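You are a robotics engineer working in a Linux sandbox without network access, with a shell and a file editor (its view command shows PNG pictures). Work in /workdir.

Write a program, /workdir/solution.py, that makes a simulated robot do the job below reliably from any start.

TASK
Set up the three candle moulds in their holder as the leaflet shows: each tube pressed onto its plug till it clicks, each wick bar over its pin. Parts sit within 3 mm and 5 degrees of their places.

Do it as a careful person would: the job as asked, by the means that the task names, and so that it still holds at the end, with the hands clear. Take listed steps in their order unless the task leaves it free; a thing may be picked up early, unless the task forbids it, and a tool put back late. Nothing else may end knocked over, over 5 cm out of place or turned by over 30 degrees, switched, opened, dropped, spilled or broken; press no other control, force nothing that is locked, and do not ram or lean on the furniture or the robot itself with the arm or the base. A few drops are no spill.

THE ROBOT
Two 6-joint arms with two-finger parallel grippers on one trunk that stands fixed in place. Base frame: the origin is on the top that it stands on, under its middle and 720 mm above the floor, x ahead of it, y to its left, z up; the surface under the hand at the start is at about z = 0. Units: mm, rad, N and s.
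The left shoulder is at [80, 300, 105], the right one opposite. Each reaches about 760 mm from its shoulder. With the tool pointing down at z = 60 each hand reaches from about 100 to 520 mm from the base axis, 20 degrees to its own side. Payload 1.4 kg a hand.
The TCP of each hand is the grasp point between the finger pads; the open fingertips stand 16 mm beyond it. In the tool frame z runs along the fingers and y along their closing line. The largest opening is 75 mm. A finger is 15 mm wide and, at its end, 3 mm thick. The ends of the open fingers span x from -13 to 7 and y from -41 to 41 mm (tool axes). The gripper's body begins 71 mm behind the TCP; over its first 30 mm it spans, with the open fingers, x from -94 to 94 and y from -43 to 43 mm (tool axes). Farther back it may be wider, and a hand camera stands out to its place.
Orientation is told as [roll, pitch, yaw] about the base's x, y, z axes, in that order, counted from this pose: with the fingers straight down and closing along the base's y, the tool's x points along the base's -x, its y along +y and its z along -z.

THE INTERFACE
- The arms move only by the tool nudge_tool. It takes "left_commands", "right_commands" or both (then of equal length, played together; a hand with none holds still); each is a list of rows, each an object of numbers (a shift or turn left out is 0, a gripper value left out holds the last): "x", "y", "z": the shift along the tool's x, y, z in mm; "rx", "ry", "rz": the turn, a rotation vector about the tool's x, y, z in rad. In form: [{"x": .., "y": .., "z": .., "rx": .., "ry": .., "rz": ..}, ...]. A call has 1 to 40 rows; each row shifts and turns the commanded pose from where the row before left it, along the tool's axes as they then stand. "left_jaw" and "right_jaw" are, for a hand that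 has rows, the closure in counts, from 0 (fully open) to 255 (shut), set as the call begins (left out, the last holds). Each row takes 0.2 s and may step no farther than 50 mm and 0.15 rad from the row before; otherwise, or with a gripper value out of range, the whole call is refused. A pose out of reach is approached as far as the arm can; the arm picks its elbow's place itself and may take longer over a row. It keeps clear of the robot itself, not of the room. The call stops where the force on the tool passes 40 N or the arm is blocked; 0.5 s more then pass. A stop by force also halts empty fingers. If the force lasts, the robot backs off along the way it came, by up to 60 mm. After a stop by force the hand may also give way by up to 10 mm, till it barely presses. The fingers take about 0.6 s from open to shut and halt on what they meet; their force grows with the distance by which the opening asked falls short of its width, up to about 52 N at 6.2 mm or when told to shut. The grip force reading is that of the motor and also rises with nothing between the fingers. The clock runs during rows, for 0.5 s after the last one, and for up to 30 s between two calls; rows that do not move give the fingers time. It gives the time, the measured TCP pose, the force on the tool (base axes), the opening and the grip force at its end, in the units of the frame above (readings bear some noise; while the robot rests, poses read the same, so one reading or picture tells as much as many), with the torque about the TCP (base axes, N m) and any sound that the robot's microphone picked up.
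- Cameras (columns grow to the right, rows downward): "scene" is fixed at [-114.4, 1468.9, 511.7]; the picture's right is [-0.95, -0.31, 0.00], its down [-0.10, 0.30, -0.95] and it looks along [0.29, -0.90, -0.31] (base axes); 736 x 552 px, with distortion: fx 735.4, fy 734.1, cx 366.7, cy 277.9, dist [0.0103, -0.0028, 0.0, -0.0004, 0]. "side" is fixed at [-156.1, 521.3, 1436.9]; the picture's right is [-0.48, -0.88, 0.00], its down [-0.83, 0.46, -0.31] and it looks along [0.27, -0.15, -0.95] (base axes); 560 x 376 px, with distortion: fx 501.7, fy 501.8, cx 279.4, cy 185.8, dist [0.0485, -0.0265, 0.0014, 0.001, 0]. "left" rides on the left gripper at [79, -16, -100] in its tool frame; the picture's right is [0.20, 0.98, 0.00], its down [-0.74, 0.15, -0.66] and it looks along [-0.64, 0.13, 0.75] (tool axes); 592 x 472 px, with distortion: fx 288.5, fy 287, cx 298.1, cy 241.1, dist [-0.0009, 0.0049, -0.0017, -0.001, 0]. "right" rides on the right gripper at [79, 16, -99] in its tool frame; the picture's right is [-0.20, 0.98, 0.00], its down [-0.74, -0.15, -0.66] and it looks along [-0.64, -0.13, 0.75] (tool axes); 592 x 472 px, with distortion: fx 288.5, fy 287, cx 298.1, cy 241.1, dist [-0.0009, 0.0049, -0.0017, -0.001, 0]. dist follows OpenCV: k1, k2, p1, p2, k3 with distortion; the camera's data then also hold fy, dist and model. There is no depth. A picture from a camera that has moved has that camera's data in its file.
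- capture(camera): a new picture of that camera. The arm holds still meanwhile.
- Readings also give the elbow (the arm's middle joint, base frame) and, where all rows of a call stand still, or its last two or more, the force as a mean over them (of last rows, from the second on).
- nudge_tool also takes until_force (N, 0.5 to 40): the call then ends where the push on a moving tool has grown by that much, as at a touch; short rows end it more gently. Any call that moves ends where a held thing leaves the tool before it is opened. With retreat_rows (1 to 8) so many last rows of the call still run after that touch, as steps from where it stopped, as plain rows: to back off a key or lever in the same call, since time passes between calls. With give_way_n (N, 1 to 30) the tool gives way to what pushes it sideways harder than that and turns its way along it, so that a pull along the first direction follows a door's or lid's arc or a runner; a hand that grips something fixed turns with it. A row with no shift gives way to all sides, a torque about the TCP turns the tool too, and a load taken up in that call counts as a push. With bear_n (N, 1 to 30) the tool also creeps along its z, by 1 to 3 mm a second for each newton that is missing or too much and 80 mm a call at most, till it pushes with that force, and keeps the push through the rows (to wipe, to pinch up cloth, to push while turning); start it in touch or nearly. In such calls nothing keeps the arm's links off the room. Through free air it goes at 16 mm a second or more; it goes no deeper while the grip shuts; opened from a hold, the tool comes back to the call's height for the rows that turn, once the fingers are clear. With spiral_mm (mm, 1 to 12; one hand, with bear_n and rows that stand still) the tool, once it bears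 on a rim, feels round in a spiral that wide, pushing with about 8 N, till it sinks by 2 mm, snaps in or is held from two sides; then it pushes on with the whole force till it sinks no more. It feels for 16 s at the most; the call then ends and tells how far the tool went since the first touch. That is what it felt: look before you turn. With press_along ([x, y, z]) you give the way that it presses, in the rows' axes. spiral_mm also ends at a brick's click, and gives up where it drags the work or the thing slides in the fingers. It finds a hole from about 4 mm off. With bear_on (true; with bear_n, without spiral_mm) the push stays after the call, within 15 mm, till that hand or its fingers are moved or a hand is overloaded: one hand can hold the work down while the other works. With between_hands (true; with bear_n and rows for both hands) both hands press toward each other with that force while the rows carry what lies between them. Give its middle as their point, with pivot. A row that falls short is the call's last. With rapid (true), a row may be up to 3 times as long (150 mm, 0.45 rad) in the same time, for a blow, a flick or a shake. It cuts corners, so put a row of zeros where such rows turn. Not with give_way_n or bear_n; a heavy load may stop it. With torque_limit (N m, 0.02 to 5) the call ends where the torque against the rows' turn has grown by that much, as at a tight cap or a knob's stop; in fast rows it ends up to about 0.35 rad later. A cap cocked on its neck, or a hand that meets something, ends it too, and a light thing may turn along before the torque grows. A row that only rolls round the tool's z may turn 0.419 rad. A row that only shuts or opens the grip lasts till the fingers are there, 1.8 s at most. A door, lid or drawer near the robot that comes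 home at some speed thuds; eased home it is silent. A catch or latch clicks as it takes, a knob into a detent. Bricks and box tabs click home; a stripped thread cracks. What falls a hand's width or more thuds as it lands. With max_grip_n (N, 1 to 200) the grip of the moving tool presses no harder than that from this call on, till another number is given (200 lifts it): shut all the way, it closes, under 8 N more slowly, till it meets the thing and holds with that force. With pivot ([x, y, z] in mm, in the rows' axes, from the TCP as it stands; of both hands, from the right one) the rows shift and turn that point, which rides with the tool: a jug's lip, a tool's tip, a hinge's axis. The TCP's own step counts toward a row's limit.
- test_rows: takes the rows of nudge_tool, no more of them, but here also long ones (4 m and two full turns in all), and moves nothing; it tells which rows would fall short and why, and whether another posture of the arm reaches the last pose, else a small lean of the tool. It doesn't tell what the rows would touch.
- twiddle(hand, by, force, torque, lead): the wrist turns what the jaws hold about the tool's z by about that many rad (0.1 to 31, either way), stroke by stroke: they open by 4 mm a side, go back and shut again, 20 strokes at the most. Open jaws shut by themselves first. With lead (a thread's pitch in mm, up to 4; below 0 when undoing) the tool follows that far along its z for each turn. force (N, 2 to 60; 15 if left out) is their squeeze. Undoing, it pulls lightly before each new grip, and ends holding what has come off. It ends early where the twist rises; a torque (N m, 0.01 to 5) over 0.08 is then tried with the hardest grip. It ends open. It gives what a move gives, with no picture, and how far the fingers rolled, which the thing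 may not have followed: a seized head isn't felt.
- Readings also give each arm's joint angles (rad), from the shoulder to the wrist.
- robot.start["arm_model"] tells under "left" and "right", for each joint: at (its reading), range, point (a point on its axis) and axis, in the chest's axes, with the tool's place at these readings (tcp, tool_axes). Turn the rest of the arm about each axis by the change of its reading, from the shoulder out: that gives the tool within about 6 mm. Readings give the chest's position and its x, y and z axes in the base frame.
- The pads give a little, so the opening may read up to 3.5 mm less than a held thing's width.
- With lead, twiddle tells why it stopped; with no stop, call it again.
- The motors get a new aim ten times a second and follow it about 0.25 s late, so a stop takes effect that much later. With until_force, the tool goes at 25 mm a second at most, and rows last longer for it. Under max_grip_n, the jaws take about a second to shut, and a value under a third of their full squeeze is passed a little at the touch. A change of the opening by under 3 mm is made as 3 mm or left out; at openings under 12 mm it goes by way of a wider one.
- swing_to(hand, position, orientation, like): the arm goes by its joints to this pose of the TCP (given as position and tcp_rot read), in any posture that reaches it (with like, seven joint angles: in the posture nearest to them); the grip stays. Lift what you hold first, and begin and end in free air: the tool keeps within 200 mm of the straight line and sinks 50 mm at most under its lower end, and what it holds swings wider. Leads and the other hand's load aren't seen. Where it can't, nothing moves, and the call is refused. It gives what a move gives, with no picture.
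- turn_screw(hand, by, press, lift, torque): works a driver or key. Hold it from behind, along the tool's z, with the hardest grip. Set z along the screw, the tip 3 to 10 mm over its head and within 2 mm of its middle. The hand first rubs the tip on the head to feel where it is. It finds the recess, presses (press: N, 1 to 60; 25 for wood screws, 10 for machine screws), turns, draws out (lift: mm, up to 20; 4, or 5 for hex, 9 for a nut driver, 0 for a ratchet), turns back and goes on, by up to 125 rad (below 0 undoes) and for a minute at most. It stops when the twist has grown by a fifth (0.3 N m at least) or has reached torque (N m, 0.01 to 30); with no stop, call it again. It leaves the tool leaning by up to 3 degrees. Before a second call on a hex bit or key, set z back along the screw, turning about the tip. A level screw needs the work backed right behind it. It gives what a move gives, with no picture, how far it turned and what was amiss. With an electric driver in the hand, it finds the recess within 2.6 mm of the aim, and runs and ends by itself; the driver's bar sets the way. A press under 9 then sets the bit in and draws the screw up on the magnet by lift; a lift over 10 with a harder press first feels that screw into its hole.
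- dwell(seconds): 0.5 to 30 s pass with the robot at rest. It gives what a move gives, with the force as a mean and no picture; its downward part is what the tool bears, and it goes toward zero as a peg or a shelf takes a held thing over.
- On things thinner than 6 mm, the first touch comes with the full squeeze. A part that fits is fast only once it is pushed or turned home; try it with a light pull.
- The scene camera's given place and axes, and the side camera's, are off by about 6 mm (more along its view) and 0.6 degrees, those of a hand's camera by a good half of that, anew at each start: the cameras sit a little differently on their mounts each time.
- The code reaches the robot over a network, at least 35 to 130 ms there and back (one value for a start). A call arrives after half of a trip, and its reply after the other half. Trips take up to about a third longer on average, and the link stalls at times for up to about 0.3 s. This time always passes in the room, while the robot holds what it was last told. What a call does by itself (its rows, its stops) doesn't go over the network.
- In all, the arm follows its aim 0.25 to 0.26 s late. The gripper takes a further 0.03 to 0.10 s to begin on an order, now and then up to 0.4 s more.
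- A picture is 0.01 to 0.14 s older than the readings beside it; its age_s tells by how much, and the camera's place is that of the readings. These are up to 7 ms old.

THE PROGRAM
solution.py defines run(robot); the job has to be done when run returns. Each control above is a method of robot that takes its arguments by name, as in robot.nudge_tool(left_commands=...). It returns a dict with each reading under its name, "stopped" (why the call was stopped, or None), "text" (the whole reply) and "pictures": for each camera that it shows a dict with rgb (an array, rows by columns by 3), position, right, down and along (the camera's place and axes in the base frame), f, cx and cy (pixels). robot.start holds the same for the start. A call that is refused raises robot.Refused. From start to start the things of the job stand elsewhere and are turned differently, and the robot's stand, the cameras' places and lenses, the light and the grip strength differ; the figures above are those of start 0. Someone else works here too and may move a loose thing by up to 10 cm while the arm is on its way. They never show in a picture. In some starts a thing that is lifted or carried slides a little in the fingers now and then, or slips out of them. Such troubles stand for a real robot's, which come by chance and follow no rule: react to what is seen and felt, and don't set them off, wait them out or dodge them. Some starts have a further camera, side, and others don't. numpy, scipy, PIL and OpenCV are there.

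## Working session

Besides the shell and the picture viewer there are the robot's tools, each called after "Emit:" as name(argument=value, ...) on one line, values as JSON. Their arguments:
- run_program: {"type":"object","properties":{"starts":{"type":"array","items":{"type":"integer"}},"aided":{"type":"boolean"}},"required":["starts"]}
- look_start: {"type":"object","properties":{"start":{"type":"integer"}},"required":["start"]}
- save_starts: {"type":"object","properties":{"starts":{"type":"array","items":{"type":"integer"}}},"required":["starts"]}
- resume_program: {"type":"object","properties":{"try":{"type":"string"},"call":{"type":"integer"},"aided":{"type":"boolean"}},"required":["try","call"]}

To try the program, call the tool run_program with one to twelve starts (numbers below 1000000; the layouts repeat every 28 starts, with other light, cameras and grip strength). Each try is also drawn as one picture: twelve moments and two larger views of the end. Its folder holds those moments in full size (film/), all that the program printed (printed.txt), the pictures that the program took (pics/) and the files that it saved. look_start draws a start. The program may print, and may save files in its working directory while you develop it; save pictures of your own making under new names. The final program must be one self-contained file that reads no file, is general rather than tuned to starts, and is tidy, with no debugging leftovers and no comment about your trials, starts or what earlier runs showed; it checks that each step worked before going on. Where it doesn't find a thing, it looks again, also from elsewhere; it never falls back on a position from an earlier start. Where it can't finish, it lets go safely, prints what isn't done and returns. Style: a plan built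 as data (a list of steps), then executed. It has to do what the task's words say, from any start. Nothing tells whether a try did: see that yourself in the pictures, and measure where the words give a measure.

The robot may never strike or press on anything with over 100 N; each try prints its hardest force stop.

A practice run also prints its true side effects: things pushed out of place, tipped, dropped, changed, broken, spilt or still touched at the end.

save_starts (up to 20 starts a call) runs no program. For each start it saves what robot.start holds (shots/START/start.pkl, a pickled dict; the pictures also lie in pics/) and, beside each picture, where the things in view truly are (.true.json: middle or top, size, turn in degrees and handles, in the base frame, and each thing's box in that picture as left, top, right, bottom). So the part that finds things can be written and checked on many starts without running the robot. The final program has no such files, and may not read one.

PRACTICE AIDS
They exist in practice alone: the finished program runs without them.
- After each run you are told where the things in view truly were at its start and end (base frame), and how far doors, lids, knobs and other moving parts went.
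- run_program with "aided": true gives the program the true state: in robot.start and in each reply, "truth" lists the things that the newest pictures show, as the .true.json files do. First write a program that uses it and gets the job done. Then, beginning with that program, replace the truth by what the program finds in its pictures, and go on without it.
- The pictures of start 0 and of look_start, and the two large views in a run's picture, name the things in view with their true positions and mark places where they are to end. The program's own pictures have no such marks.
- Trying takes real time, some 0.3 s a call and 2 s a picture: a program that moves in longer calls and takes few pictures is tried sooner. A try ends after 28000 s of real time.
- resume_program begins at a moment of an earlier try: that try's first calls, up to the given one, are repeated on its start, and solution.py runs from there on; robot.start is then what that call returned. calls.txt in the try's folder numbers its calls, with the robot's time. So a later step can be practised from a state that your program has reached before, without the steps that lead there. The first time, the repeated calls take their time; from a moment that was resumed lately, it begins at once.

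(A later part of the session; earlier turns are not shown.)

```bash
cd /workdir; cat src/d_vision.py src/e_arm.py
```

```text
# ---------------------------------------------------------------- seeing

ACROSS = np.array([[0, 1], [-1, 0]])
CONTRASTS = np.array([[1, 1, 1], [6, -6, 0], [0, 4.5, -4.5]]).T / 3  # brightness and two differences of colour
MAP_STEP = 4.
MAP_X, MAP_Y = np.arange(-400, 1000, MAP_STEP), np.arange(-1000, 1000, MAP_STEP)
MAP = np.stack(np.meshgrid(MAP_X, MAP_Y), -1)


class Fit(namedtuple('Fit', 'pose support count merit information')):
    """support is the share of a thing's edges that the picture shows; merit also weighs their number and the odds of the pose."""

    @property
    def is_good(self):
        return self.support > .52 and self.merit > 2


def ramp(value, low, high):
    return np.clip((value - low) / (high - low), 0, 1)


def surprise(deviations):
    """What it costs a fit to lie so many standard deviations off; even far ones do occur."""
    return 1.6 * np.log1p(np.sum(deviations ** 2, -1) / 6)


def camera_pose(picture):
    pose = shift(*picture['position'])
    pose[:3, :3] = Rotation.from_matrix(np.transpose([picture[k] for k in ('right', 'down', 'along')])).as_matrix()
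    return pose


def sample(image, pixels, outside=cv2.BORDER_CONSTANT):
    return cv2.remap(image, pixels.astype(np.float32), None, cv2.INTER_LINEAR, borderMode=outside)


class Shot:
    """A picture with its camera's pose.  In free, the pixels that show the robot are cleared."""
    arm = None

    def __init__(self, picture, pose):
        self.rgb, self.pose = picture['rgb'], pose
        self.focal = np.array([picture['f'], picture.get('fy', picture['f'])])
        self.centre = np.array([picture['cx'], picture['cy']])
        self.distortion = np.array(picture.get('dist', [0.] * 5))
        self.free = np.ones(self.rgb.shape[:2], np.uint8)
        self.free[:3] = 0
        self.colours = self.tell_colours()

    def place(self):
        """Sets a hand camera's pose and the gripper's shadow in its picture from the arm's calibration."""
        self.pose = self.arm.camera(self.read)
        self.tool = self.pose @ inverse(self.arm.mount)
        self.free = self.unobstructed
        self.free = self.without([apply(self.tool, hull) for hull in gripper_hulls(self.opening)], 3)

    def project(self, points):
        """Pixels of points in the base frame; those behind the camera land far outside the picture."""
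        local = (points - self.pose[:3, 3]) @ self.pose[:3, :3]
        x, y = np.moveaxis(np.clip(local[..., :2] / np.maximum(local[..., 2:], 1e-3), -100, 100), -1, 0)
        k1, k2, p1, p2, k3 = self.distortion
        r = np.minimum(x * x + y * y, 2)
        gain = 1 + r * (k1 + r * (k2 + r * k3))
        u, v = np.clip(x, -1.5, 1.5), np.clip(y, -1.5, 1.5)
        return np.stack([x * gain + 2 * p1 * u * v + p2 * (r + 2 * u * u),
                         y * gain + 2 * p2 * u * v + p1 * (r + 2 * v * v)], -1) * self.focal + self.centre

    def ray(self, pixel):
        return self.pose[:3, :3] @ np.append((pixel - self.centre) / self.focal, 1)

    def pixel_size(self, points):
        return length(points - self.pose[:3, 3]) / self.focal[0]

    def shows(self, points):
        return sample(self.free, self.project(points)[None])[0] > 0

    def tell_colours(self):
        """How well each pixel matches each colour (0 to 255), judged against the table's green."""
        red, green, blue = cv2.split(np.log(cv2.GaussianBlur(self.rgb.astype(np.float32), (0, 0), 1.) + 8))
        tints = np.dstack([red - green, blue - green, green])
        seen = sample(tints, self.project(np.dstack([MAP, 0 * MAP[..., 0]])[::2, ::2])).reshape(-1, 3)
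        seen = np.vstack([seen[(seen[:, 0] < -.03) & (seen[:, 1] < -.1) & (seen[:, 1] > -.42)], [(-.16, -.25, 4.8)] * 30])
        u, v, light = np.moveaxis(tints - np.median(seen, 0).astype(np.float32), -1, 0)
        is_red = ramp(u + .5 * v, .55, .8)
        warm = ramp(u - .6 * v, .22, .34) * ramp(u, .13, .25)
        off_table = ramp(u + .4 * v, .08, .17)
        pale = np.log(cv2.GaussianBlur(self.rgb[..., ::2].mean(2, dtype=np.float32), (0, 0), .6) + 12)
        ridge = cv2.morphologyEx(pale, cv2.MORPH_TOPHAT, cv2.getStructuringElement(cv2.MORPH_ELLIPSE, (9, 9)))
        shares = [(1 - off_table) * (1 - warm) * ramp(v, -.3, -.2), is_red, warm * (1 - is_red),
                  off_table * (1 - warm) * ramp(light, -.75, -.45), ramp(cv2.dilate(ridge, np.ones((3, 3))), .1, .3)]
        return [(255 * share).astype(np.uint8) for share in shares]

    def outline(self, points):
        return cv2.convexHull(self.project(points).astype(np.float32))[:, 0]

    def without(self, hulls, margin):
        """A copy of free in which these convex shapes are cleared as well, with a margin in pixels."""
        free = self.free.copy()
        for points in hulls:
            depth = (points - self.pose[:3, 3]) @ self.pose[:3, Z] - 12
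            ahead = depth > 0
            if ahead.any():
                share = depth[ahead, None] / (depth[ahead, None] - depth[~ahead])
                cuts = points[ahead, None] + share[..., None] * (points[~ahead] - points[ahead, None])
                polygon = np.round(self.outline(np.vstack([points[ahead], cuts.reshape(-1, 3)]))).astype(np.int32)
                cv2.fillConvexPoly(free, polygon, 0)
                cv2.polylines(free, [polygon], True, 0, 2 * margin + 1)
        return free

    def lay_out(self, samples):
        """For edge samples: their pixels, their directions, and weights that let each stretch of a line count once."""
        pixels = self.project(samples)
        along, pixels = unit(pixels[:, 1] - pixels[:, 0]), pixels[:, 0]
        ahead, aside = (np.sum((pixels[:, None] - pixels) * way, -1) for way in (along, along @ ACROSS))
        return pixels, along, 1 / np.sum(np.exp(-(aside / 1.5) ** 2 - (ahead / 22) ** 2) * (along @ along.T) ** 8, 0)

    def find_edges(self, samples, reach):
        """Looks across each edge sample for a step in colour.  Gives which have one, its pixel and the normal."""
        pixels = self.project(samples)
        along = unit(pixels[:, 1] - pixels[:, 0])
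        normal, pixels = along @ ACROSS, pixels[:, 0]
        offsets = np.arange(-reach - 1.5, reach + 1.6, .5)
        lines = pixels[:, None] + offsets[:, None] * normal[:, None]
        image = self.rgb.astype(np.float32)
        profile = sum(sample(image, lines + k * along[:, None], cv2.BORDER_REPLICATE) for k in (-1.6, -.5, .5, 1.6)) / 4
        profile = profile @ CONTRASTS / (profile.mean((1, 2)) + 12)[:, None, None]
        profile = (profile[:, :-2] + 2 * profile[:, 1:-1] + profile[:, 2:]) / 4
        step, offsets = length(profile[:, 3:] - profile[:, :-3]), offsets[3:-4] + .25
        before, at, after = step[:, :-2], step[:, 1:-1], step[:, 2:]
        peaks = at * (at >= before) * (at > after)
        best = np.arange(len(at)), np.argmax(np.minimum(peaks, .3) * np.exp(-.5 * (offsets / reach) ** 2), 1)
        offset = offsets[best[1]] + .25 * np.clip((before - after)[best] / np.minimum((before + after - 2 * at)[best], -1e-6), -1, 1)
        found = peaks[best] > .07
        return found, (pixels + offset[:, None] * normal)[found], normal[found]

    def edge_maps(self):
        """For each of eight directions, the thin lines where the colour steps across it."""
        image = np.log(cv2.GaussianBlur(self.rgb.astype(np.float32), (0, 0), .9) + 16) @ CONTRASTS.astype(np.float32)
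        x, y = (cv2.Sobel(image, -1, *order, scale=1 / 8) for order in ((1, 0), (0, 1)))
        cosine, sine = np.sum(x * x - y * y, 2), np.sum(2 * x * y, 2)
        angle, step = np.arctan2(sine, cosine) / 2, np.hypot(sine, cosine) ** .5
        pixels, normal = np.indices(step.shape)[::-1].transpose(1, 2, 0), np.dstack([np.cos(angle), np.sin(angle)])
        lines = ramp(step, .025, .08) * (step >= sample(step, pixels + normal)) * (step >= sample(step, pixels - normal))
        return [lines * ramp(np.abs(np.cos(angle - k * np.pi / 8)), .45, .2) for k in range(8)]

    def visible_edges(self, thing, pose, others):
        """The samples of a thing's edges, in its own frame, that nothing hides."""
        eye = self.pose[:3, 3]
        samples = thing.edges(apply(inverse(pose), eye[None])[0])
        points = apply(pose, samples[:, 0])
        clear = self.shows(points)
        if self.arm:
            size = self.rgb.shape[1::-1]
            clear |= (apply(inverse(self.tool), points)[:, X] > 9) & (length(points - self.tool[:3, 3]) < 70) & np.all(
                np.abs(self.project(points) - np.divide(size, 2)) < np.divide(size, 2) - 4, 1)
        travel = np.r_[.4, 1, 2, 3.5, 5.5, np.arange(8, 230, 6.)]
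        sight = points[:, None] + travel[:, None] * unit(eye - points)[:, None]
        within = travel < length(eye - points)[:, None]
        for solids, margin in ((thing.solids_at(pose), -.04), (others, np.where(travel < 12, -.04, 1.5))):
            for solid in solids:
                clear &= ~np.any((solid.distance(sight) < margin) & within, 1)
        return samples[clear]

    def fit(self, thing, pose, spread, others=(), frame=None, reaches=(5, 3, 2, 2), motion=np.zeros(6)):
        """Moves a thing onto its edges in the picture, beginning with this motion.

        It is likely to leave the given pose by about spread, along and about the axes of frame.
        """
        frame = shift(*pose[:3, 3]) if frame is None else frame
        inner = inverse(frame) @ pose
        for reach in reaches:
            samples = self.visible_edges(thing, frame @ twist(motion) @ inner, others)
            if len(samples) < 12:
                return Fit(pose, 0, 0, -np.inf, None)
            found, pixels, normal = self.find_edges(apply(frame @ twist(motion) @ inner, samples), reach)
            points = apply(inner, samples[found, 0])

            def residual(x):
                return np.sum((self.project(apply(frame @ twist(x), points)) - pixels) * normal, 1) / .6

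            motion, information = least_squares(residual, motion, spread * max(1, length(motion / spread) / 2.5), reach / 2.5)
        pose, hits = frame @ twist(motion) @ inner, np.abs(residual(motion)) < 1.5
        weights = self.lay_out(apply(pose, samples))[2]
        support = weights[found][hits].sum() / weights.sum()
        return Fit(pose, support, hits.sum(), weights.sum() * (support - .4) - surprise(motion / spread), information)

    def guesses(self, thing, pose, spread, others, frame):
        """A few motions that bring a thing near edges in the picture: a swarm of them is bred on ever sharper maps."""
        samples, random = apply(pose, self.visible_edges(thing, pose, others)), np.random.default_rng(0)
        _, along, weights = self.lay_out(samples)
        chosen = np.searchsorted(np.cumsum(weights), (np.arange(100) + .5) / 100 * weights.sum())
        points, along = apply(inverse(frame), samples[chosen, 0]), along[chosen]
        directions = np.round(np.arctan2(along[:, 1], along[:, 0]) * 8 / np.pi).astype(int) % 8
        ends = self.project(apply(frame @ twist(np.vstack([np.diag(spread), np.zeros(6)])), points))
        slope = np.sum((ends[:6] - ends[6]) * (along @ ACROSS), -1) / 10
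        swarm, maps = random.normal(size=(2400, 6)) * np.linspace(.5, 4, 2400)[:, None], self.edge_maps
        for blur in (5, 3, 2, 1.2, 1.2):
            pixels = self.project(apply(frame @ twist(swarm * spread), points))
            merit = -surprise(swarm)
            for k in set(directions):
                nearness = np.minimum(2.5 * blur * cv2.GaussianBlur(maps[k], (0, 0), blur), 1)
                merit += sample(nearness, pixels[:, directions == k]).sum(1) * weights.sum() / 100
            swarm, best = swarm[np.argsort(-merit)], []
            while len(best) < 30 and len(swarm):
                best.append(swarm[0])
                swarm = swarm[length((swarm - swarm[0]) @ slope) > blur]
            steps = np.linalg.cholesky(inverse(slope @ slope.T * 3 / blur ** 2 + np.eye(6)))
            swarm = np.vstack([best, np.repeat(best, 40, 0) + random.normal(size=(40 * len(best), 6)) @ steps.T])
        return best[:4] * spread

    def best_fit(self, thing, pose, spread, others, frame=None):
        """Fits from the given pose and, unless that fit is beyond doubt, from wherever else the thing may be."""
        frame = shift(*pose[:3, 3]) if frame is None else frame
        if frame[Z, Z] == 1 and not thing.shows_heading(pose):
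            spread = spread * [1, 1, 1, 1, 1, .02]
        fits = [self.fit(thing, pose, spread, others, frame)]
        if fits[0].information is not None and fits[0].support < .85:
            fits += [self.fit(thing, pose, spread, others, frame, (2, 2, 2), motion)
                     for motion in self.guesses(thing, pose, spread, others, frame)]
        return max(fits, key=lambda fit: fit.merit)

    def overlap(self, thing, poses, free, reach=0):
        """Slides each pose level by up to reach (mm) to where its silhouette best fills a patch of its colour.

        Gives the best overlap (0 to 1) and its pose.
        """
        if thing.shows_rim_only(poses[0]):
            return self.rim_overlap(thing, poses[0], free, reach)
        hull, best = thing.hull(), (0., poses[0])
        colour = self.colours[thing.colour] * free
        for pose in poses:
            points = apply(pose, hull)
            middle = points.mean(0)
            polygon, size = self.outline(points), self.pixel_size(middle)
            if np.ptp(polygon, axis=0).max() > 900:
                continue
            band, slack = int(np.clip(11 / size, 4, 14)), int(reach / size)
            corner = np.floor(polygon.min(0)).astype(int) - band
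            inside = np.zeros(np.ceil(polygon.max(0) - corner + band + 1).astype(int)[::-1], np.uint8)
            cv2.fillConvexPoly(inside, np.round(16 * (polygon - corner)).astype(np.int32), 1, shift=4)
            around = cv2.dilate(inside, np.ones((2 * band + 1,) * 2))
            move, extent = np.c_[np.eye(2), slack - corner], tuple(np.add(inside.shape[::-1], 2 * slack))
            patch, window = (cv2.warpAffine(image, move, extent) for image in (colour, free))
            hit, near, seen = (cv2.matchTemplate(a, b, cv2.TM_CCORR) for a, b in ((patch, inside), (patch, around), (window, inside)))
            score = hit / (255 * (.75 * seen + .25 * inside.sum()) + near - hit + 1)
            row, column = np.unravel_index(np.argmax(score), score.shape)
            if score[row, column] > best[0]:
                rays = [self.ray(self.project(middle) + offset) for offset in ((0, 0), (column - slack, row - slack))]
                old, new = (ray * (middle[Z] - self.pose[Z, 3]) / min(ray[Z], -.05) for ray in rays)
                best = float(score[row, column]), shift(*(new - old)[:2]) @ pose
        return best

    def locate(self, part, pose, free):
        """Slides and turns a part on the table, first widely and then finely, to where its colour is."""
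        for reach, headings in ((30 + np.ptp(part.hull(), axis=0).max() / 5, np.arange(0, 180, 12)), (14, np.arange(-8, 9, 4))):
            poses = np.repeat([pose], len(headings), 0)
            poses[:, :3, :3] = turn(Z, headings * DEG)[:, :3, :3] @ pose[:3, :3]
            overlap, pose = self.overlap(part, poses if part.shows_heading(pose) else [pose], free, reach)
        return overlap, pose

    def rim_overlap(self, tube, pose, free, reach):
        """Like overlap, for the glint on the rim of a standing tube."""
        rim, beside = rim_pattern(tube, 1.)
        steps = np.arange(-(len(rim) // 2) - int(reach), len(rim) // 2 + int(reach) + 1.)
        pixels = self.project(pose[:3, 3] + np.dstack(np.meshgrid(steps, steps, tube.half)))
        glint, window = (sample(image, pixels).astype(np.float32) for image in (self.colours[GLINT] * free, free))
        hit, near, seen = (cv2.matchTemplate(a, b, cv2.TM_CCORR) for a, b in ((glint, rim), (glint, beside), (window, rim)))
        score = (hit - .7 * near) / (255 * (.75 * seen + .25))
        row, column = np.unravel_index(np.argmax(score), score.shape)
        return float(score[row, column]), shift(column - int(reach), row - int(reach)) @ pose


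def rim_pattern(tube, step):
    """Weights for a tube's rim, and for the bands beside it, on a grid with this step."""
    steps = step * np.arange(-int((tube.tube_radius + 9) / step), int((tube.tube_radius + 9) / step) + 1)
    away = np.abs(np.hypot(steps, steps[:, None]) - tube.tube_radius + TUBE_WALL / 2)
    return [(band / band.sum()).astype(np.float32) for band in (ramp(away, step, 0), (away > 6) & (away < 9.5))]


def colour_map(shots, colour, height, frees=None):
    """From above: the share of the shots that show this colour at this height, and how well they see the place."""
    points = np.dstack([MAP, np.full(MAP.shape[:2], height)])
    votes = weights = np.zeros(MAP.shape[:2])
    for shot, free in zip(shots, frees or [shot.free for shot in shots]):
        pixels, size = shot.project(points), shot.pixel_size(points)
        weight = sample(free, pixels) * np.clip((shot.pose[Z, 3] - height) / (size * shot.focal[0]), 0, 1) / np.maximum(size, 1.2) ** 2
        votes, weights = votes + weight * sample(shot.colours[colour], pixels) / 255, weights + weight
    return (votes / (weights + .004)).astype(np.float32), weights


def best_place(shots, probes, headings):
    """Finds a big thing.  Each probe gives a colour, a height, a weight and a rectangle in the thing's frame."""
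    maps = {key: colour_map(shots, *key)[0] for key in {probe[:2] for probe in probes}}
    cells, best = np.stack(np.meshgrid(*[np.arange(-70, 71) * MAP_STEP] * 2), -1), (-np.inf, None)
    for heading in headings:
        local, kernels = cells @ turn(Z, heading)[:2, :2], dict.fromkeys(maps, 0)
        for colour, height, weight, low, high in probes:
            inside = np.all((local >= low) & (local <= high), -1)
            kernels[colour, height] += weight * inside / inside.sum()
        score = sum(cv2.filter2D(maps[key], -1, kernels[key], borderType=cv2.BORDER_CONSTANT) for key in maps)
        cell = np.unravel_index(np.argmax(score), score.shape)
        if score[cell] > best[0]:
            best = score[cell], shift(*MAP[cell]) @ turn(Z, heading)
    return best


HOLDER_PROBES = [(WOOD, 18, 2.2, (-135, -45), (135, 45)), (WOOD, 18, -2.6, (-175, -85), (175, 85)),
                 (TABLE, 18, .5, (-135, 60), (135, 100)), (TABLE, 18, .5, (-135, -100), (135, -60))]
LEAFLET_PROBES = [(TABLE, 0, .3, (-210, -130), (210, -106))] + [
    probe for z in (25, 135, 240) for y in [-96 + z / np.tan(Leaflet.slope)]
    for probe in ((GREY, z, .25, (-205, y - 4), (205, y + 4)),
                  (GREY, z, -.06, (-260, y - 4), (-220, y + 4)), (GREY, z, -.06, (220, y - 4), (260, y + 4)))]


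# ---------------------------------------------------------------- moving an arm

LEVERS = np.array([450., 450., 400., 260., 220., 130.])  # about how far the hand moves for a radian of each joint
SAG = np.array([0, .06, .085, .3, .65, .35]) * DEG  # how far a joint bends for each N m
PLAY = np.array([.14, .1, .1, .2, .2, .25]) * DEG
PERCH = np.array([0, -24, 97, 81, 90, 0]) * DEG
MOUNT_SPREAD = np.r_[2.5, 2.5, 5.5, [.4 * DEG] * 3]
ERROR_SPREAD = np.r_[np.array([.6, .6, .7, 2.5, 2.5, 4]) * DEG, SAG / 3 + 1e-6, MOUNT_SPREAD, 1.5, 1.5, 1.5, .004, .006, 1e-6]
STANCE = np.array([0, 0, 1.5, 0, -.5 * DEG, 0])  # how the arms stand off their readings on average


class Arm:
    """An arm whose true joint angles and camera mount differ from the readings by errors that are calibrated.

    errors holds six joint offsets, six corrections of SAG, the camera's twist on its mount and the twist of the
    whole arm about the place of its TCP at the start, where the readings are nearly true.
    """

    def __init__(self, robot, name):
        self.robot, self.name, self.side = robot, name, SIDES[name]
        self.lag = np.array([-FRICTION, FRICTION])
        self.held, self.held_width, self.heard, self.trail = None, 0., '', []
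        self.note(robot.start)
        self.aim = self.first = self.read
        self.home_swing, self.is_home, self.knows_aim = self.read[0], True, True
        self.calibrate(np.zeros(len(ERROR_SPREAD)))

    def note(self, reply):
        pose = shift(*reply[f'{self.name}_position'])
        pose[:3, :3] = Rotation.from_euler('xyz', reply[f'{self.name}_tcp_rot']).as_matrix()
        self.read = joints_for(self.side, pose @ DOWN)
        self.opening = reply[f'{self.name}_opening']
        self.force = np.array(reply[f'{self.name}_ft_force'])

    def calibrate(self, errors):
        self.errors, self.mount = errors, camera_mount(self.side) @ twist(errors[12:18])
        read, true = links(self.side, np.array([self.first, self.true_joints(self.first)]))[5][:, :3, 3]
        self.base = shift(*read) @ twist(STANCE + errors[18:]) @ shift(*-true)

    def true_joints(self, read):
        return read + self.errors[:6] + (SAG + self.errors[6:12]) * weight_torques(self.side, read)

    def read_joints(self, true):
        read = true - self.errors[:6]
        for _ in range(2):
            read = read + true - self.true_joints(read)
        return read

    def frames(self, joints):
        return [self.base @ frame for frame in links(self.side, joints)]

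    def joints_for(self, tool):
        return joints_for(self.side, inverse(self.base) @ tool)

    def camera(self, read):
        return self.frames(self.true_joints(read))[5] @ self.mount

    @property
    def joints(self):
        return self.true_joints(self.read)

    def perch(self, swing):
        """A posture with the hand held high, close over the arm's foot."""
        return self.true_joints(PERCH + np.multiply.outer(swing, np.eye(6)[0]))

    @property
    def home(self):
        return self.perch(self.home_swing)

    @property
    def tool(self):
        return self.frames(self.joints)[5]

    @property
    def has_dropped(self):
        return self.held is not None and self.opening < self.held_width / 3

    def solids(self, joints):
        frames = self.frames(joints)
        return [solid.at(frames[link]) for link, solid in LINK_BOXES]

    def slack(self, joints):
        """How far postures stay from the joints' limits and from a stretched elbow; negative if out of reach."""
        read = joints - self.errors[:6]
        return np.nan_to_num(np.minimum(np.minimum(read - JOINT_LOW, JOINT_HIGH - read).min(-1),
                                        (joints[..., 2] - .45) / 2), nan=-1)

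    def body_room(self, joints, opening):
        """For each posture, how far the robot, going by its readings, is from refusing it as too close to its body."""
        frames, room = links(self.side, self.read_joints(joints)), np.full(len(joints), 50.)
        for link, spheres in arm_spheres(self.side, opening):
            narrow(room, frames[link], spheres, [(solid, 25 if link < 3 else 10) for solid in MAST]
                   + [(solid, 14) for solid in FEET if link > 1])
            if link == 5:
                narrow(room, inverse(frames[1]) @ frames[5], spheres, [(LINK_BOXES[0][1], 18)])
        return room

    def give(self, joints, point):
        """By how much the aim has to lead these postures for each newton that the hand pushes down at a point."""
        return joint_torques(self.side, self.frames(joints), point, np.array([0, 0, -1.])) / STIFFNESS

    def steps(self, postures):
        """The shifts and turns, in the tool's axes, from each posture to the next."""
        poses = links(self.side, postures)[5]
        return untwist(inverse(poses[:-1]) @ poses[1:])

    def send(self, aims, **options):
        """Leads the motors' aim through these postures: one row for each, or more where that would be too long."""
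        aims = np.vstack([self.aim, aims])
        counts = 1 + np.max(length(self.steps(aims).reshape(-1, 2, 3)) / (45, .135), 1).astype(int)
        aims = np.vstack([np.linspace(a, b, count + 1)[1:] for a, b, count in zip(aims, aims[1:], counts)])
        for first in range(0, len(aims), 40):
            batch = np.vstack([self.aim, aims[first:first + 40]])
            steps = self.steps(batch)
            rows = [dict(zip(('x', 'y', 'z', 'rx', 'ry', 'rz'), step)) for step in steps.tolist()]
            reply = self.robot.nudge_tool(**{f'{self.name}_commands': rows}, **options)
            self.note(reply)
            self.heard += str(reply.get('heard', ''))
            self.aim = self.read if reply['stopped'] else batch[-1]
            fell_short = 'out of reach' in reply['text']
            if fell_short or not self.knows_aim:
                self.reset_aim(reply)
            if self.has_dropped:
                raise Trouble(f'the {self.held.name} has slipped out of the fingers')
            if reply['stopped'] or fell_short:
                raise Blocked(f'the {self.name} arm was stopped: {reply["stopped"] or "out of reach"}')

    def reset_aim(self, reply):
        """After a row that fell short the motors' aim is unknown, so it is set to where the hand is."""
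        self.aim, self.knows_aim = self.read, False
        with contextlib.suppress(self.robot.Refused):
            self.note(self.robot.swing_to(hand=self.name, position=reply[f'{self.name}_position'],
                                          orientation=reply[f'{self.name}_tcp_rot'], like=reply[f'{self.name}_joint angles']))
            self.knows_aim = True

    def paced(self, postures, pace):
        """Spaces postures along a way: about pace mm a row, with an easy start and end."""
        sizes = length(self.steps(postures).reshape(-1, 2, 3))
        rows = np.r_[0, np.cumsum(np.max(sizes / (pace, min(.1, pace / 220)), 1))]
        gaps = np.ones(int(np.ceil(rows[-1] + 1.7)))
        gaps[[0, -1]] = .3
        gaps[[1, -2]] *= .85
        marks = np.cumsum(gaps) / gaps.sum() * rows[-1]
        return np.transpose([np.interp(marks, rows, column) for column in postures.T])

    def follow(self, legs, pace=32., learn=True):
        """Goes along ways in joint space, aiming ahead by what friction makes each joint trail."""
        anchor, lead, heading, aims = self.read, self.aim - self.read, np.zeros(6, int), []
        for target in self.read_joints(np.vstack([self.paced(leg, pace) for leg in legs])):
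            moving = np.abs(target - anchor) > .03 * DEG
            heading = np.where(moving, np.sign(target - anchor).astype(int), heading)
            lead = np.where(moving, self.lag[np.maximum(heading, 0), range(6)], lead)
            anchor = np.where(moving, target, anchor)
            aims.append(target + lead)
        self.send(np.array(aims + aims[-1:]))
        for joint in np.flatnonzero(heading * learn):
            trail, way = (self.aim - self.read)[joint], max(heading[joint], 0)
            if abs(trail - heading[joint] * FRICTION[joint]) < FRICTION[joint] + .5 * DEG:
                self.lag[way, joint] += .6 * (trail - self.lag[way, joint])

    def go_through(self, poses, pace, learn):
        way = self.joints_for(poses)
        if np.isnan(way).any():
            raise NoWay(f'the {self.name} arm cannot reach there')
        self.follow([way], pace, learn)

    def go_straight(self, pose, pace=12., learn=True):
        self.go_through(between(self.tool, pose, np.linspace(0, 1, 13)), pace, learn)

    def settle(self, pose, tolerance, point=np.eye(4)):
        """Goes to a pose nearby until a point that rides with the tool is within the tolerance."""
        for _ in range(3):
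            if apart(self.tool @ point, pose @ point) < tolerance:
                break
            self.go_straight(pose, 8.)

    def set_jaws(self, opening):
        counts = int(round(255 * (1 - np.clip(opening / WIDEST, 0, 1))))
        with contextlib.suppress(Blocked):
            return self.send(np.tile(self.aim, (5, 1)), **{f'{self.name}_jaw': counts})
        self.send(np.tile(self.aim, (5, 1)), **{f'{self.name}_jaw': counts})

    def release(self, opening):
        """Opens the jaws.  If the backs of the fingers meet something, they draw in again so as not to wedge."""
        self.held = None
        self.set_jaws(opening)
        if self.held_width + 7 < self.opening < opening - 1.2:
            self.set_jaws(self.opening - 4)
```

```bash
cd /workdir; cat src/f_scene.py src/g_survey.py
```

```text
# ---------------------------------------------------------------- what is where, and the ways between

class Scene:
    """The things as last seen.  Until all parts are found, the room that the tallest could fill is avoided."""

    def __init__(self, robot):
        self.robot, self.random = robot, np.random.default_rng(1)
        self.arms = [Arm(robot, name) for name in SIDES]
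        self.holder, self.leaflet, self.table, self.walls = Holder(), Leaflet(), None, []
        self.lenses = {}
        self.plugs = [Plug(mould, self.holder) for mould in MOULDS]
        self.tubes = [Tube(plug) for plug in self.plugs]
        self.bars = [Bar(plug, tube) for plug, tube in zip(self.plugs, self.tubes)]
        self.parts = self.plugs + self.tubes + self.bars

    def things(self, skip=()):
        return [thing for thing in [self.holder, self.leaflet] + self.parts
                if thing.pose is not None and thing not in skip and all(thing is not arm.held for arm in self.arms)]

    def solids(self, skip=()):
        return [solid for thing in self.things(skip) for solid in thing.solids_at()]

    def missing(self):
        return [part for part in self.parts if part.pose is None]

    def seat(self, part):
        return self.holder.pose @ part.seat

    @contextlib.contextmanager
    def supposing(self, poses):
        """For a while, these things have these poses."""
        actual = {thing: thing.pose for thing in poses}
        try:
            for thing in poses:
                thing.pose = poses[thing]
            yield
        finally:
            for thing in poses:
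                thing.pose = actual[thing]

    def foreseeing(self, part):
        """For a while, the scene is as it will be when this part's turn comes."""
        return self.supposing({each: self.seat(each) for each in self.parts[:self.parts.index(part)]})

    def other(self, arm):
        return self.arms[self.arms[0] is arm]

    def clearance(self, arm, joints, opening, load=None, skip=()):
        """For each posture, the room that the arm and its load (spheres in the tool's frame) have to spare.

        Things in skip do not count, and the other arm is taken to be at home.
        """
        frames, other, room = arm.frames(joints), self.other(arm), arm.body_room(joints, opening)
        bounds = [(solid, 0) for solid in self.walls] + [(solid, 40) for solid in other.solids(other.home)]
        groups = list(zip(arm_spheres(arm.side, opening), (6, 6, 6, 6, 0)))
        if load is not None:
            groups.append(((5, load), 0))
            narrow(room, inverse(frames[1]) @ frames[5], load, [(LINK_BOXES[0][1], 14)])
        for (link, spheres), allowance in groups:
            solids = self.solids(skip) + MAST + (FEET + [FLOOR]) * (link > 1)
            narrow(room, frames[link], spheres, [(solid, allowance) for solid in solids] + bounds)
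        return room

    def headroom(self, arm, joints):
        """For each posture, how far the arm stays above the height that missing parts may reach."""
        heights = [np.ptp(np.vstack([solid.corners() for solid in part.solids])[:, Z]) for part in self.missing()]
        if not heights:
            return np.full(len(joints), 1e3)
        frames = arm.frames(joints)
        return np.min([(apply(frames[link], spheres[:, :3])[..., Z] - spheres[:, 3]).min(1)
                       for link, spheres in arm_spheres(arm.side, WIDEST)[1:]], 0) - max(heights) - 8

    def postures(self, arm, count):
        """Random postures with the hand pointing downward or outward."""
        low, high = np.array([[-80, -45, 30, -10, 50, -112], [95, 55, 140, 70, 130, 112]]) * DEG
        joints = self.random.uniform(low, high, (count, 6))
        joints[:, 3] = np.pi - joints[:, 1] - joints[:, 2] - joints[:, 3]
        return joints[arm.slack(joints) > 3 * DEG]

    def waypoints(self, arm, ends, count):
        """Postures for a road map: the latest stops, perches, and others above the ends, near them, between them and anywhere."""
        noise = self.random.normal(size=(count, 6)) * self.random.uniform(20, 170, (count, 1)) / LEVERS
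        along = np.clip(self.random.uniform(-.4, 1.4, (count, 1)), 0, 1)
        lifted = arm.joints_for((shift(z=[[30], [60], [100], [150]]) @ arm.frames(ends)[5]).reshape(-1, 4, 4))
        swung = np.vstack([np.vstack([ends, lifted[4:6]]) + swing * DEG * np.eye(6)[0] for swing in (-25, 25)])
        nodes = np.vstack([along * ends[0] + (1 - along) * ends[1] + noise, self.postures(arm, count // 4)])
        nodes = np.vstack([*arm.trail[-12:], arm.perch(np.arange(-60, 171, 28) * DEG), lifted, swung, self.random.permutation(nodes)])
        return nodes[arm.slack(nodes) > 2 * DEG]

    def route(self, arm, goal, load):
        """Legs in joint space from the arm's posture to the goal, on a lazily checked road map."""
        ends = np.array([arm.joints, goal])

        def rooms(joints):
            return np.array([self.clearance(arm, joints, arm.opening, load), self.headroom(arm, joints)])

        def is_free(joints):
            """Where an end has little room, the way has to gain room as it leaves that end."""
            gain = np.multiply.outer([margin / 150, margin / 45], length((joints[:, None] - ends) * LEVERS))
            return np.all(rooms(joints) > np.minimum((at_ends[:, None] + gain).min(2), margin), 0)

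        def leg(a, b):
            return np.linspace(a, b, int(length((b - a) * LEVERS) / 12) + 3)

        def shortened(stops):
            last = next(k for k in range(len(stops) - 1, 0, -1) if k == 1 or is_free(leg(stops[0], stops[k])).all())
            return [leg(stops[0], stops[last])] + (shortened(stops[last:]) if last < len(stops) - 1 else [])

        at_ends = rooms(ends) - 1.5
        for count, margin in ((150, 18), (500, 12), (900, 7)):
            if is_free(leg(*ends)).all():
                return [leg(*ends)]
            nodes = self.waypoints(arm, ends, 3 * count)
            nodes = np.vstack([ends, nodes[is_free(nodes)][:count]])
            cost, checked = length((nodes[:, None] - nodes) * LEVERS) ** 2 + 1e4, set()
            for _ in range(count // 2):
                previous = dijkstra(cost, indices=1, return_predecessors=True)[1]
                stops = [0]
                while stops[-1] > 1 or len(stops) == 1:
                    stops.append(previous[stops[-1]])
                if stops[-1] < 0:
                    break
                for a, b in zip(stops, stops[1:]):
                    if (a, b) not in checked and not is_free(leg(nodes[a], nodes[b])).all():
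                        cost[a, b] = cost[b, a] = 0
                    checked.add((a, b))
                if cost[stops[:-1], stops[1:]].all():
                    return shortened(nodes[stops])
        raise NoWay(f'there is no free way for the {arm.name} arm')

    def travel(self, arm, goal):
        """Only one arm is away from home at a time."""
        self.send_home(self.other(arm))
        legs = self.route(arm, goal, None if arm.held is None else arm.held.spheres(arm.held.grip))
        arm.is_home, arm.trail = False, arm.trail + [leg[0] for leg in legs]
        arm.follow(legs, 32. if arm.held is None else 16.)

    def send_home(self, arm):
        if not arm.is_home:
            self.travel(arm, arm.home)
            arm.is_home = True

    def shoot(self, camera):
        """Takes a picture with a fixed camera, or with an arm's."""
        arm = camera if isinstance(camera, Arm) else None
        name = arm.name if arm else camera
        picture = self.robot.capture(camera=name)['pictures'][name]
        shot = Shot(picture, arm.camera(arm.read) if arm else camera_pose(picture))
        solids = MAST + FEET + [solid for each in self.arms for solid in each.solids(each.joints)[:2 if each is arm else None]]
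        shot.unobstructed = shot.without([solid.corners() for solid in solids], 5)
        shot.free = shot.unobstructed
        if arm:
            shot.arm, shot.read, shot.opening = arm, arm.read, arm.opening
            shot.place()
            self.lenses[arm] = shot
        return shot

    def unhidden(self, shot, skip=()):
        """The pixels of a shot that show neither the robot nor a known thing."""
        return shot.without([apply(thing.pose, thing.hull()) for thing in self.things(skip)], 2)

    def view(self, arm, joints, points, near=420.):
        """For each posture, how well the hand's camera would see each of these points (0 to 1)."""
        lens = copy.copy(self.lenses[arm])
        lens.unobstructed, lens.opening = np.pad(np.ones(np.subtract(lens.free.shape, 24), np.uint8), 12), WIDEST
        lens.place()
        cameras = arm.frames(joints)[5] @ arm.mount
        offsets = points - cameras[:, None, :3, 3]
        seen = sample(lens.free, lens.project(apply(lens.pose @ inverse(cameras), points)))
        return seen * ramp(length(offsets), near + 340, near) * ramp(-unit(offsets)[..., Z], .35, .65)

    def in_sight(self, arm, joints, point, skip):
        """For each posture, whether nothing stands between the hand's camera and the point."""
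        eyes = (arm.frames(joints)[5] @ arm.mount)[:, None, :3, 3]
        lines = point + np.linspace(.1, 1, 16)[:, None] * (eyes - point)
        return np.min([solid.distance(lines) for solid in self.solids(skip) + MAST + FEET], (0, 2)) > 6


# ---------------------------------------------------------------- calibrating the arms

Sighting = namedtuple('Sighting', 'in_camera whitening')
LOOSE = np.array([25, 25, 20, .08, .08, .08])


class Calibration:
    """The fingers show how each hand's camera is mounted, and the holder shows how each arm is bent."""

    def __init__(self, scene):
        self.scene, self.mounts, self.sightings = scene, {}, {}

    def count(self, arm):
        return sum(shot.arm is arm for shot in self.sightings)

    def fit_mount(self, arm, shots):
        """Fits the outline of the fingers to the arm's pictures."""
        tools = [shot.tool for shot in shots]
        outlines = [apply(tool, finger_outline(shot.opening)) for shot, tool in zip(shots, tools)]
        brightness = [np.log(cv2.GaussianBlur(shot.rgb, (0, 0), 1).mean(2, dtype=np.float32) + 12) for shot in shots]

        def mount(motion):
            for shot, tool in zip(shots, tools):
                shot.pose = tool @ camera_mount(arm.side) @ twist(motion)

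        def contrast(offset):
            mount(np.r_[offset, 0, 0, 0])
            total = 0
            for shot, outline, image in zip(shots, outlines, brightness):
                pixels = shot.project(outline)
                across = 2 * unit(pixels[:, 1] - pixels[:, 0]) @ [[0, 1], [-1, 0]]
                total += np.minimum(np.abs(np.diff(sample(image, pixels[:, 0] + [across, -across]), axis=0)), .5).sum()
            return total

        def residual(motion):
            mount(motion)
            return np.concatenate([np.sum((shot.project(outline[found, 0]) - pixels) * normal, 1)
                                   for shot, outline, (found, pixels, normal) in zip(shots, outlines, edges)]) / .6

        sideways = np.arange(-9, 9.1, 1.5)
        motion = np.r_[max(itertools.product(sideways, sideways, range(-18, 19, 4)), key=contrast), 0, 0, 0]
        for reach in (5, 3, 2):
            mount(motion)
            edges = [shot.find_edges(outline, reach) for shot, outline in zip(shots, outlines)]
            motion, information = least_squares(residual, motion, MOUNT_SPREAD, reach / 2.5)
        self.mounts[arm] = motion, np.linalg.cholesky(information / len(shots) + 1e-6 * np.eye(6)).T
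        arm.calibrate(np.r_[arm.errors[:12], motion, arm.errors[18:]])
        for shot in shots:
            shot.place()

    def sight_holder(self, shot):
        """Fits the holder in a hand's picture and, if it fits well, calibrates anew."""
        scene, holder = self.scene, self.scene.holder
        shot.place()
        if shot.shows(apply(holder.pose, holder.edges(None)[:, 0])).mean() < .5:
            return
        pose, starts = holder.pose, [holder.pose]
        for spread in (1, .4, .2) if self.count(shot.arm) < 4 else (.3,):
            wobble = scene.random.normal(size=(30, 6)) * [0, 0, 14, .05, .05, .05] * spread
            overlap, pose = shot.overlap(holder, np.r_[[pose], pose @ twist(wobble)], shot.free, 90 * spread)
            starts.append(pose)
        flips = [np.eye(4)] + ([] if self.sightings else [shift(-10) @ turn(Z, np.pi)])
        fit, flip = max(((shot.fit(holder, start @ flip, LOOSE, scene.solids([holder]), reaches=(8, 5, 3, 2, 2)), flip)
                         for start in starts for flip in flips), key=lambda each: each[0].count)
        if overlap < .6 or fit.support < .65 or fit.count < 110:
            return
        holder.pose = holder.pose @ flip
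        origins, axes = joint_axes(shot.arm.side, shot.arm.frames(shot.read))
        play = np.c_[np.cross(axes, fit.pose[:3, 3] - origins), axes].T * PLAY
        covariance = inverse(fit.information + np.diag(LOOSE ** -2.)) + play @ play.T + np.diag([.04] * 3 + [1e-7] * 3)
        self.sightings[shot] = Sighting(inverse(shot.pose) @ fit.pose, inverse(np.linalg.cholesky(covariance)))
        self.solve()

    def misses(self, arm):
        """For each of an arm's sightings, how far it is from the holder's pose, in standard deviations."""
        shots = [shot for shot in self.sightings if shot.arm is arm]
        if not shots:
            return {}
        pose = self.scene.holder.pose
        seen = arm.camera(np.array([shot.read for shot in shots])) @ [self.sightings[shot].in_camera for shot in shots]
        offsets = np.c_[seen[:, :3, 3] - pose[:3, 3], untwist(seen @ inverse(pose))[:, 3:]]
        return {shot: self.sightings[shot].whitening @ offset for shot, offset in zip(shots, offsets)}

    def solve(self):
        """Solves for both arms' errors and the holder's place, so that all sightings agree."""
        arms, holder = self.scene.arms, self.scene.holder
        before = holder.pose

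        def residual(x):
            holder.pose, rows = shift(x[0], x[1]) @ before @ turn(Z, x[2]), []
            for arm, errors in zip(arms, x[3:].reshape(2, -1)):
                arm.calibrate(errors)
                motion, whitening = self.mounts[arm]
                rows += [whitening @ (errors[12:18] - motion), *self.misses(arm).values()]
            return np.concatenate(rows)

        x = np.r_[0, 0, 0, arms[0].errors, arms[1].errors]
        for softness in (30, 2.5):
            x = least_squares(residual, x, np.r_[60, 60, .2, ERROR_SPREAD, ERROR_SPREAD], softness, 2)[0]
        residual(x)

    def review(self, arm):
        """Fits anew the sightings that disagree with the rest, and drops those that still do."""
        for again in (True, False):
            for shot, miss in self.misses(arm).items():
                if length(miss) > 7:
                    del self.sightings[shot]
                    self.solve()
                    if again:
                        self.sight_holder(shot)
```

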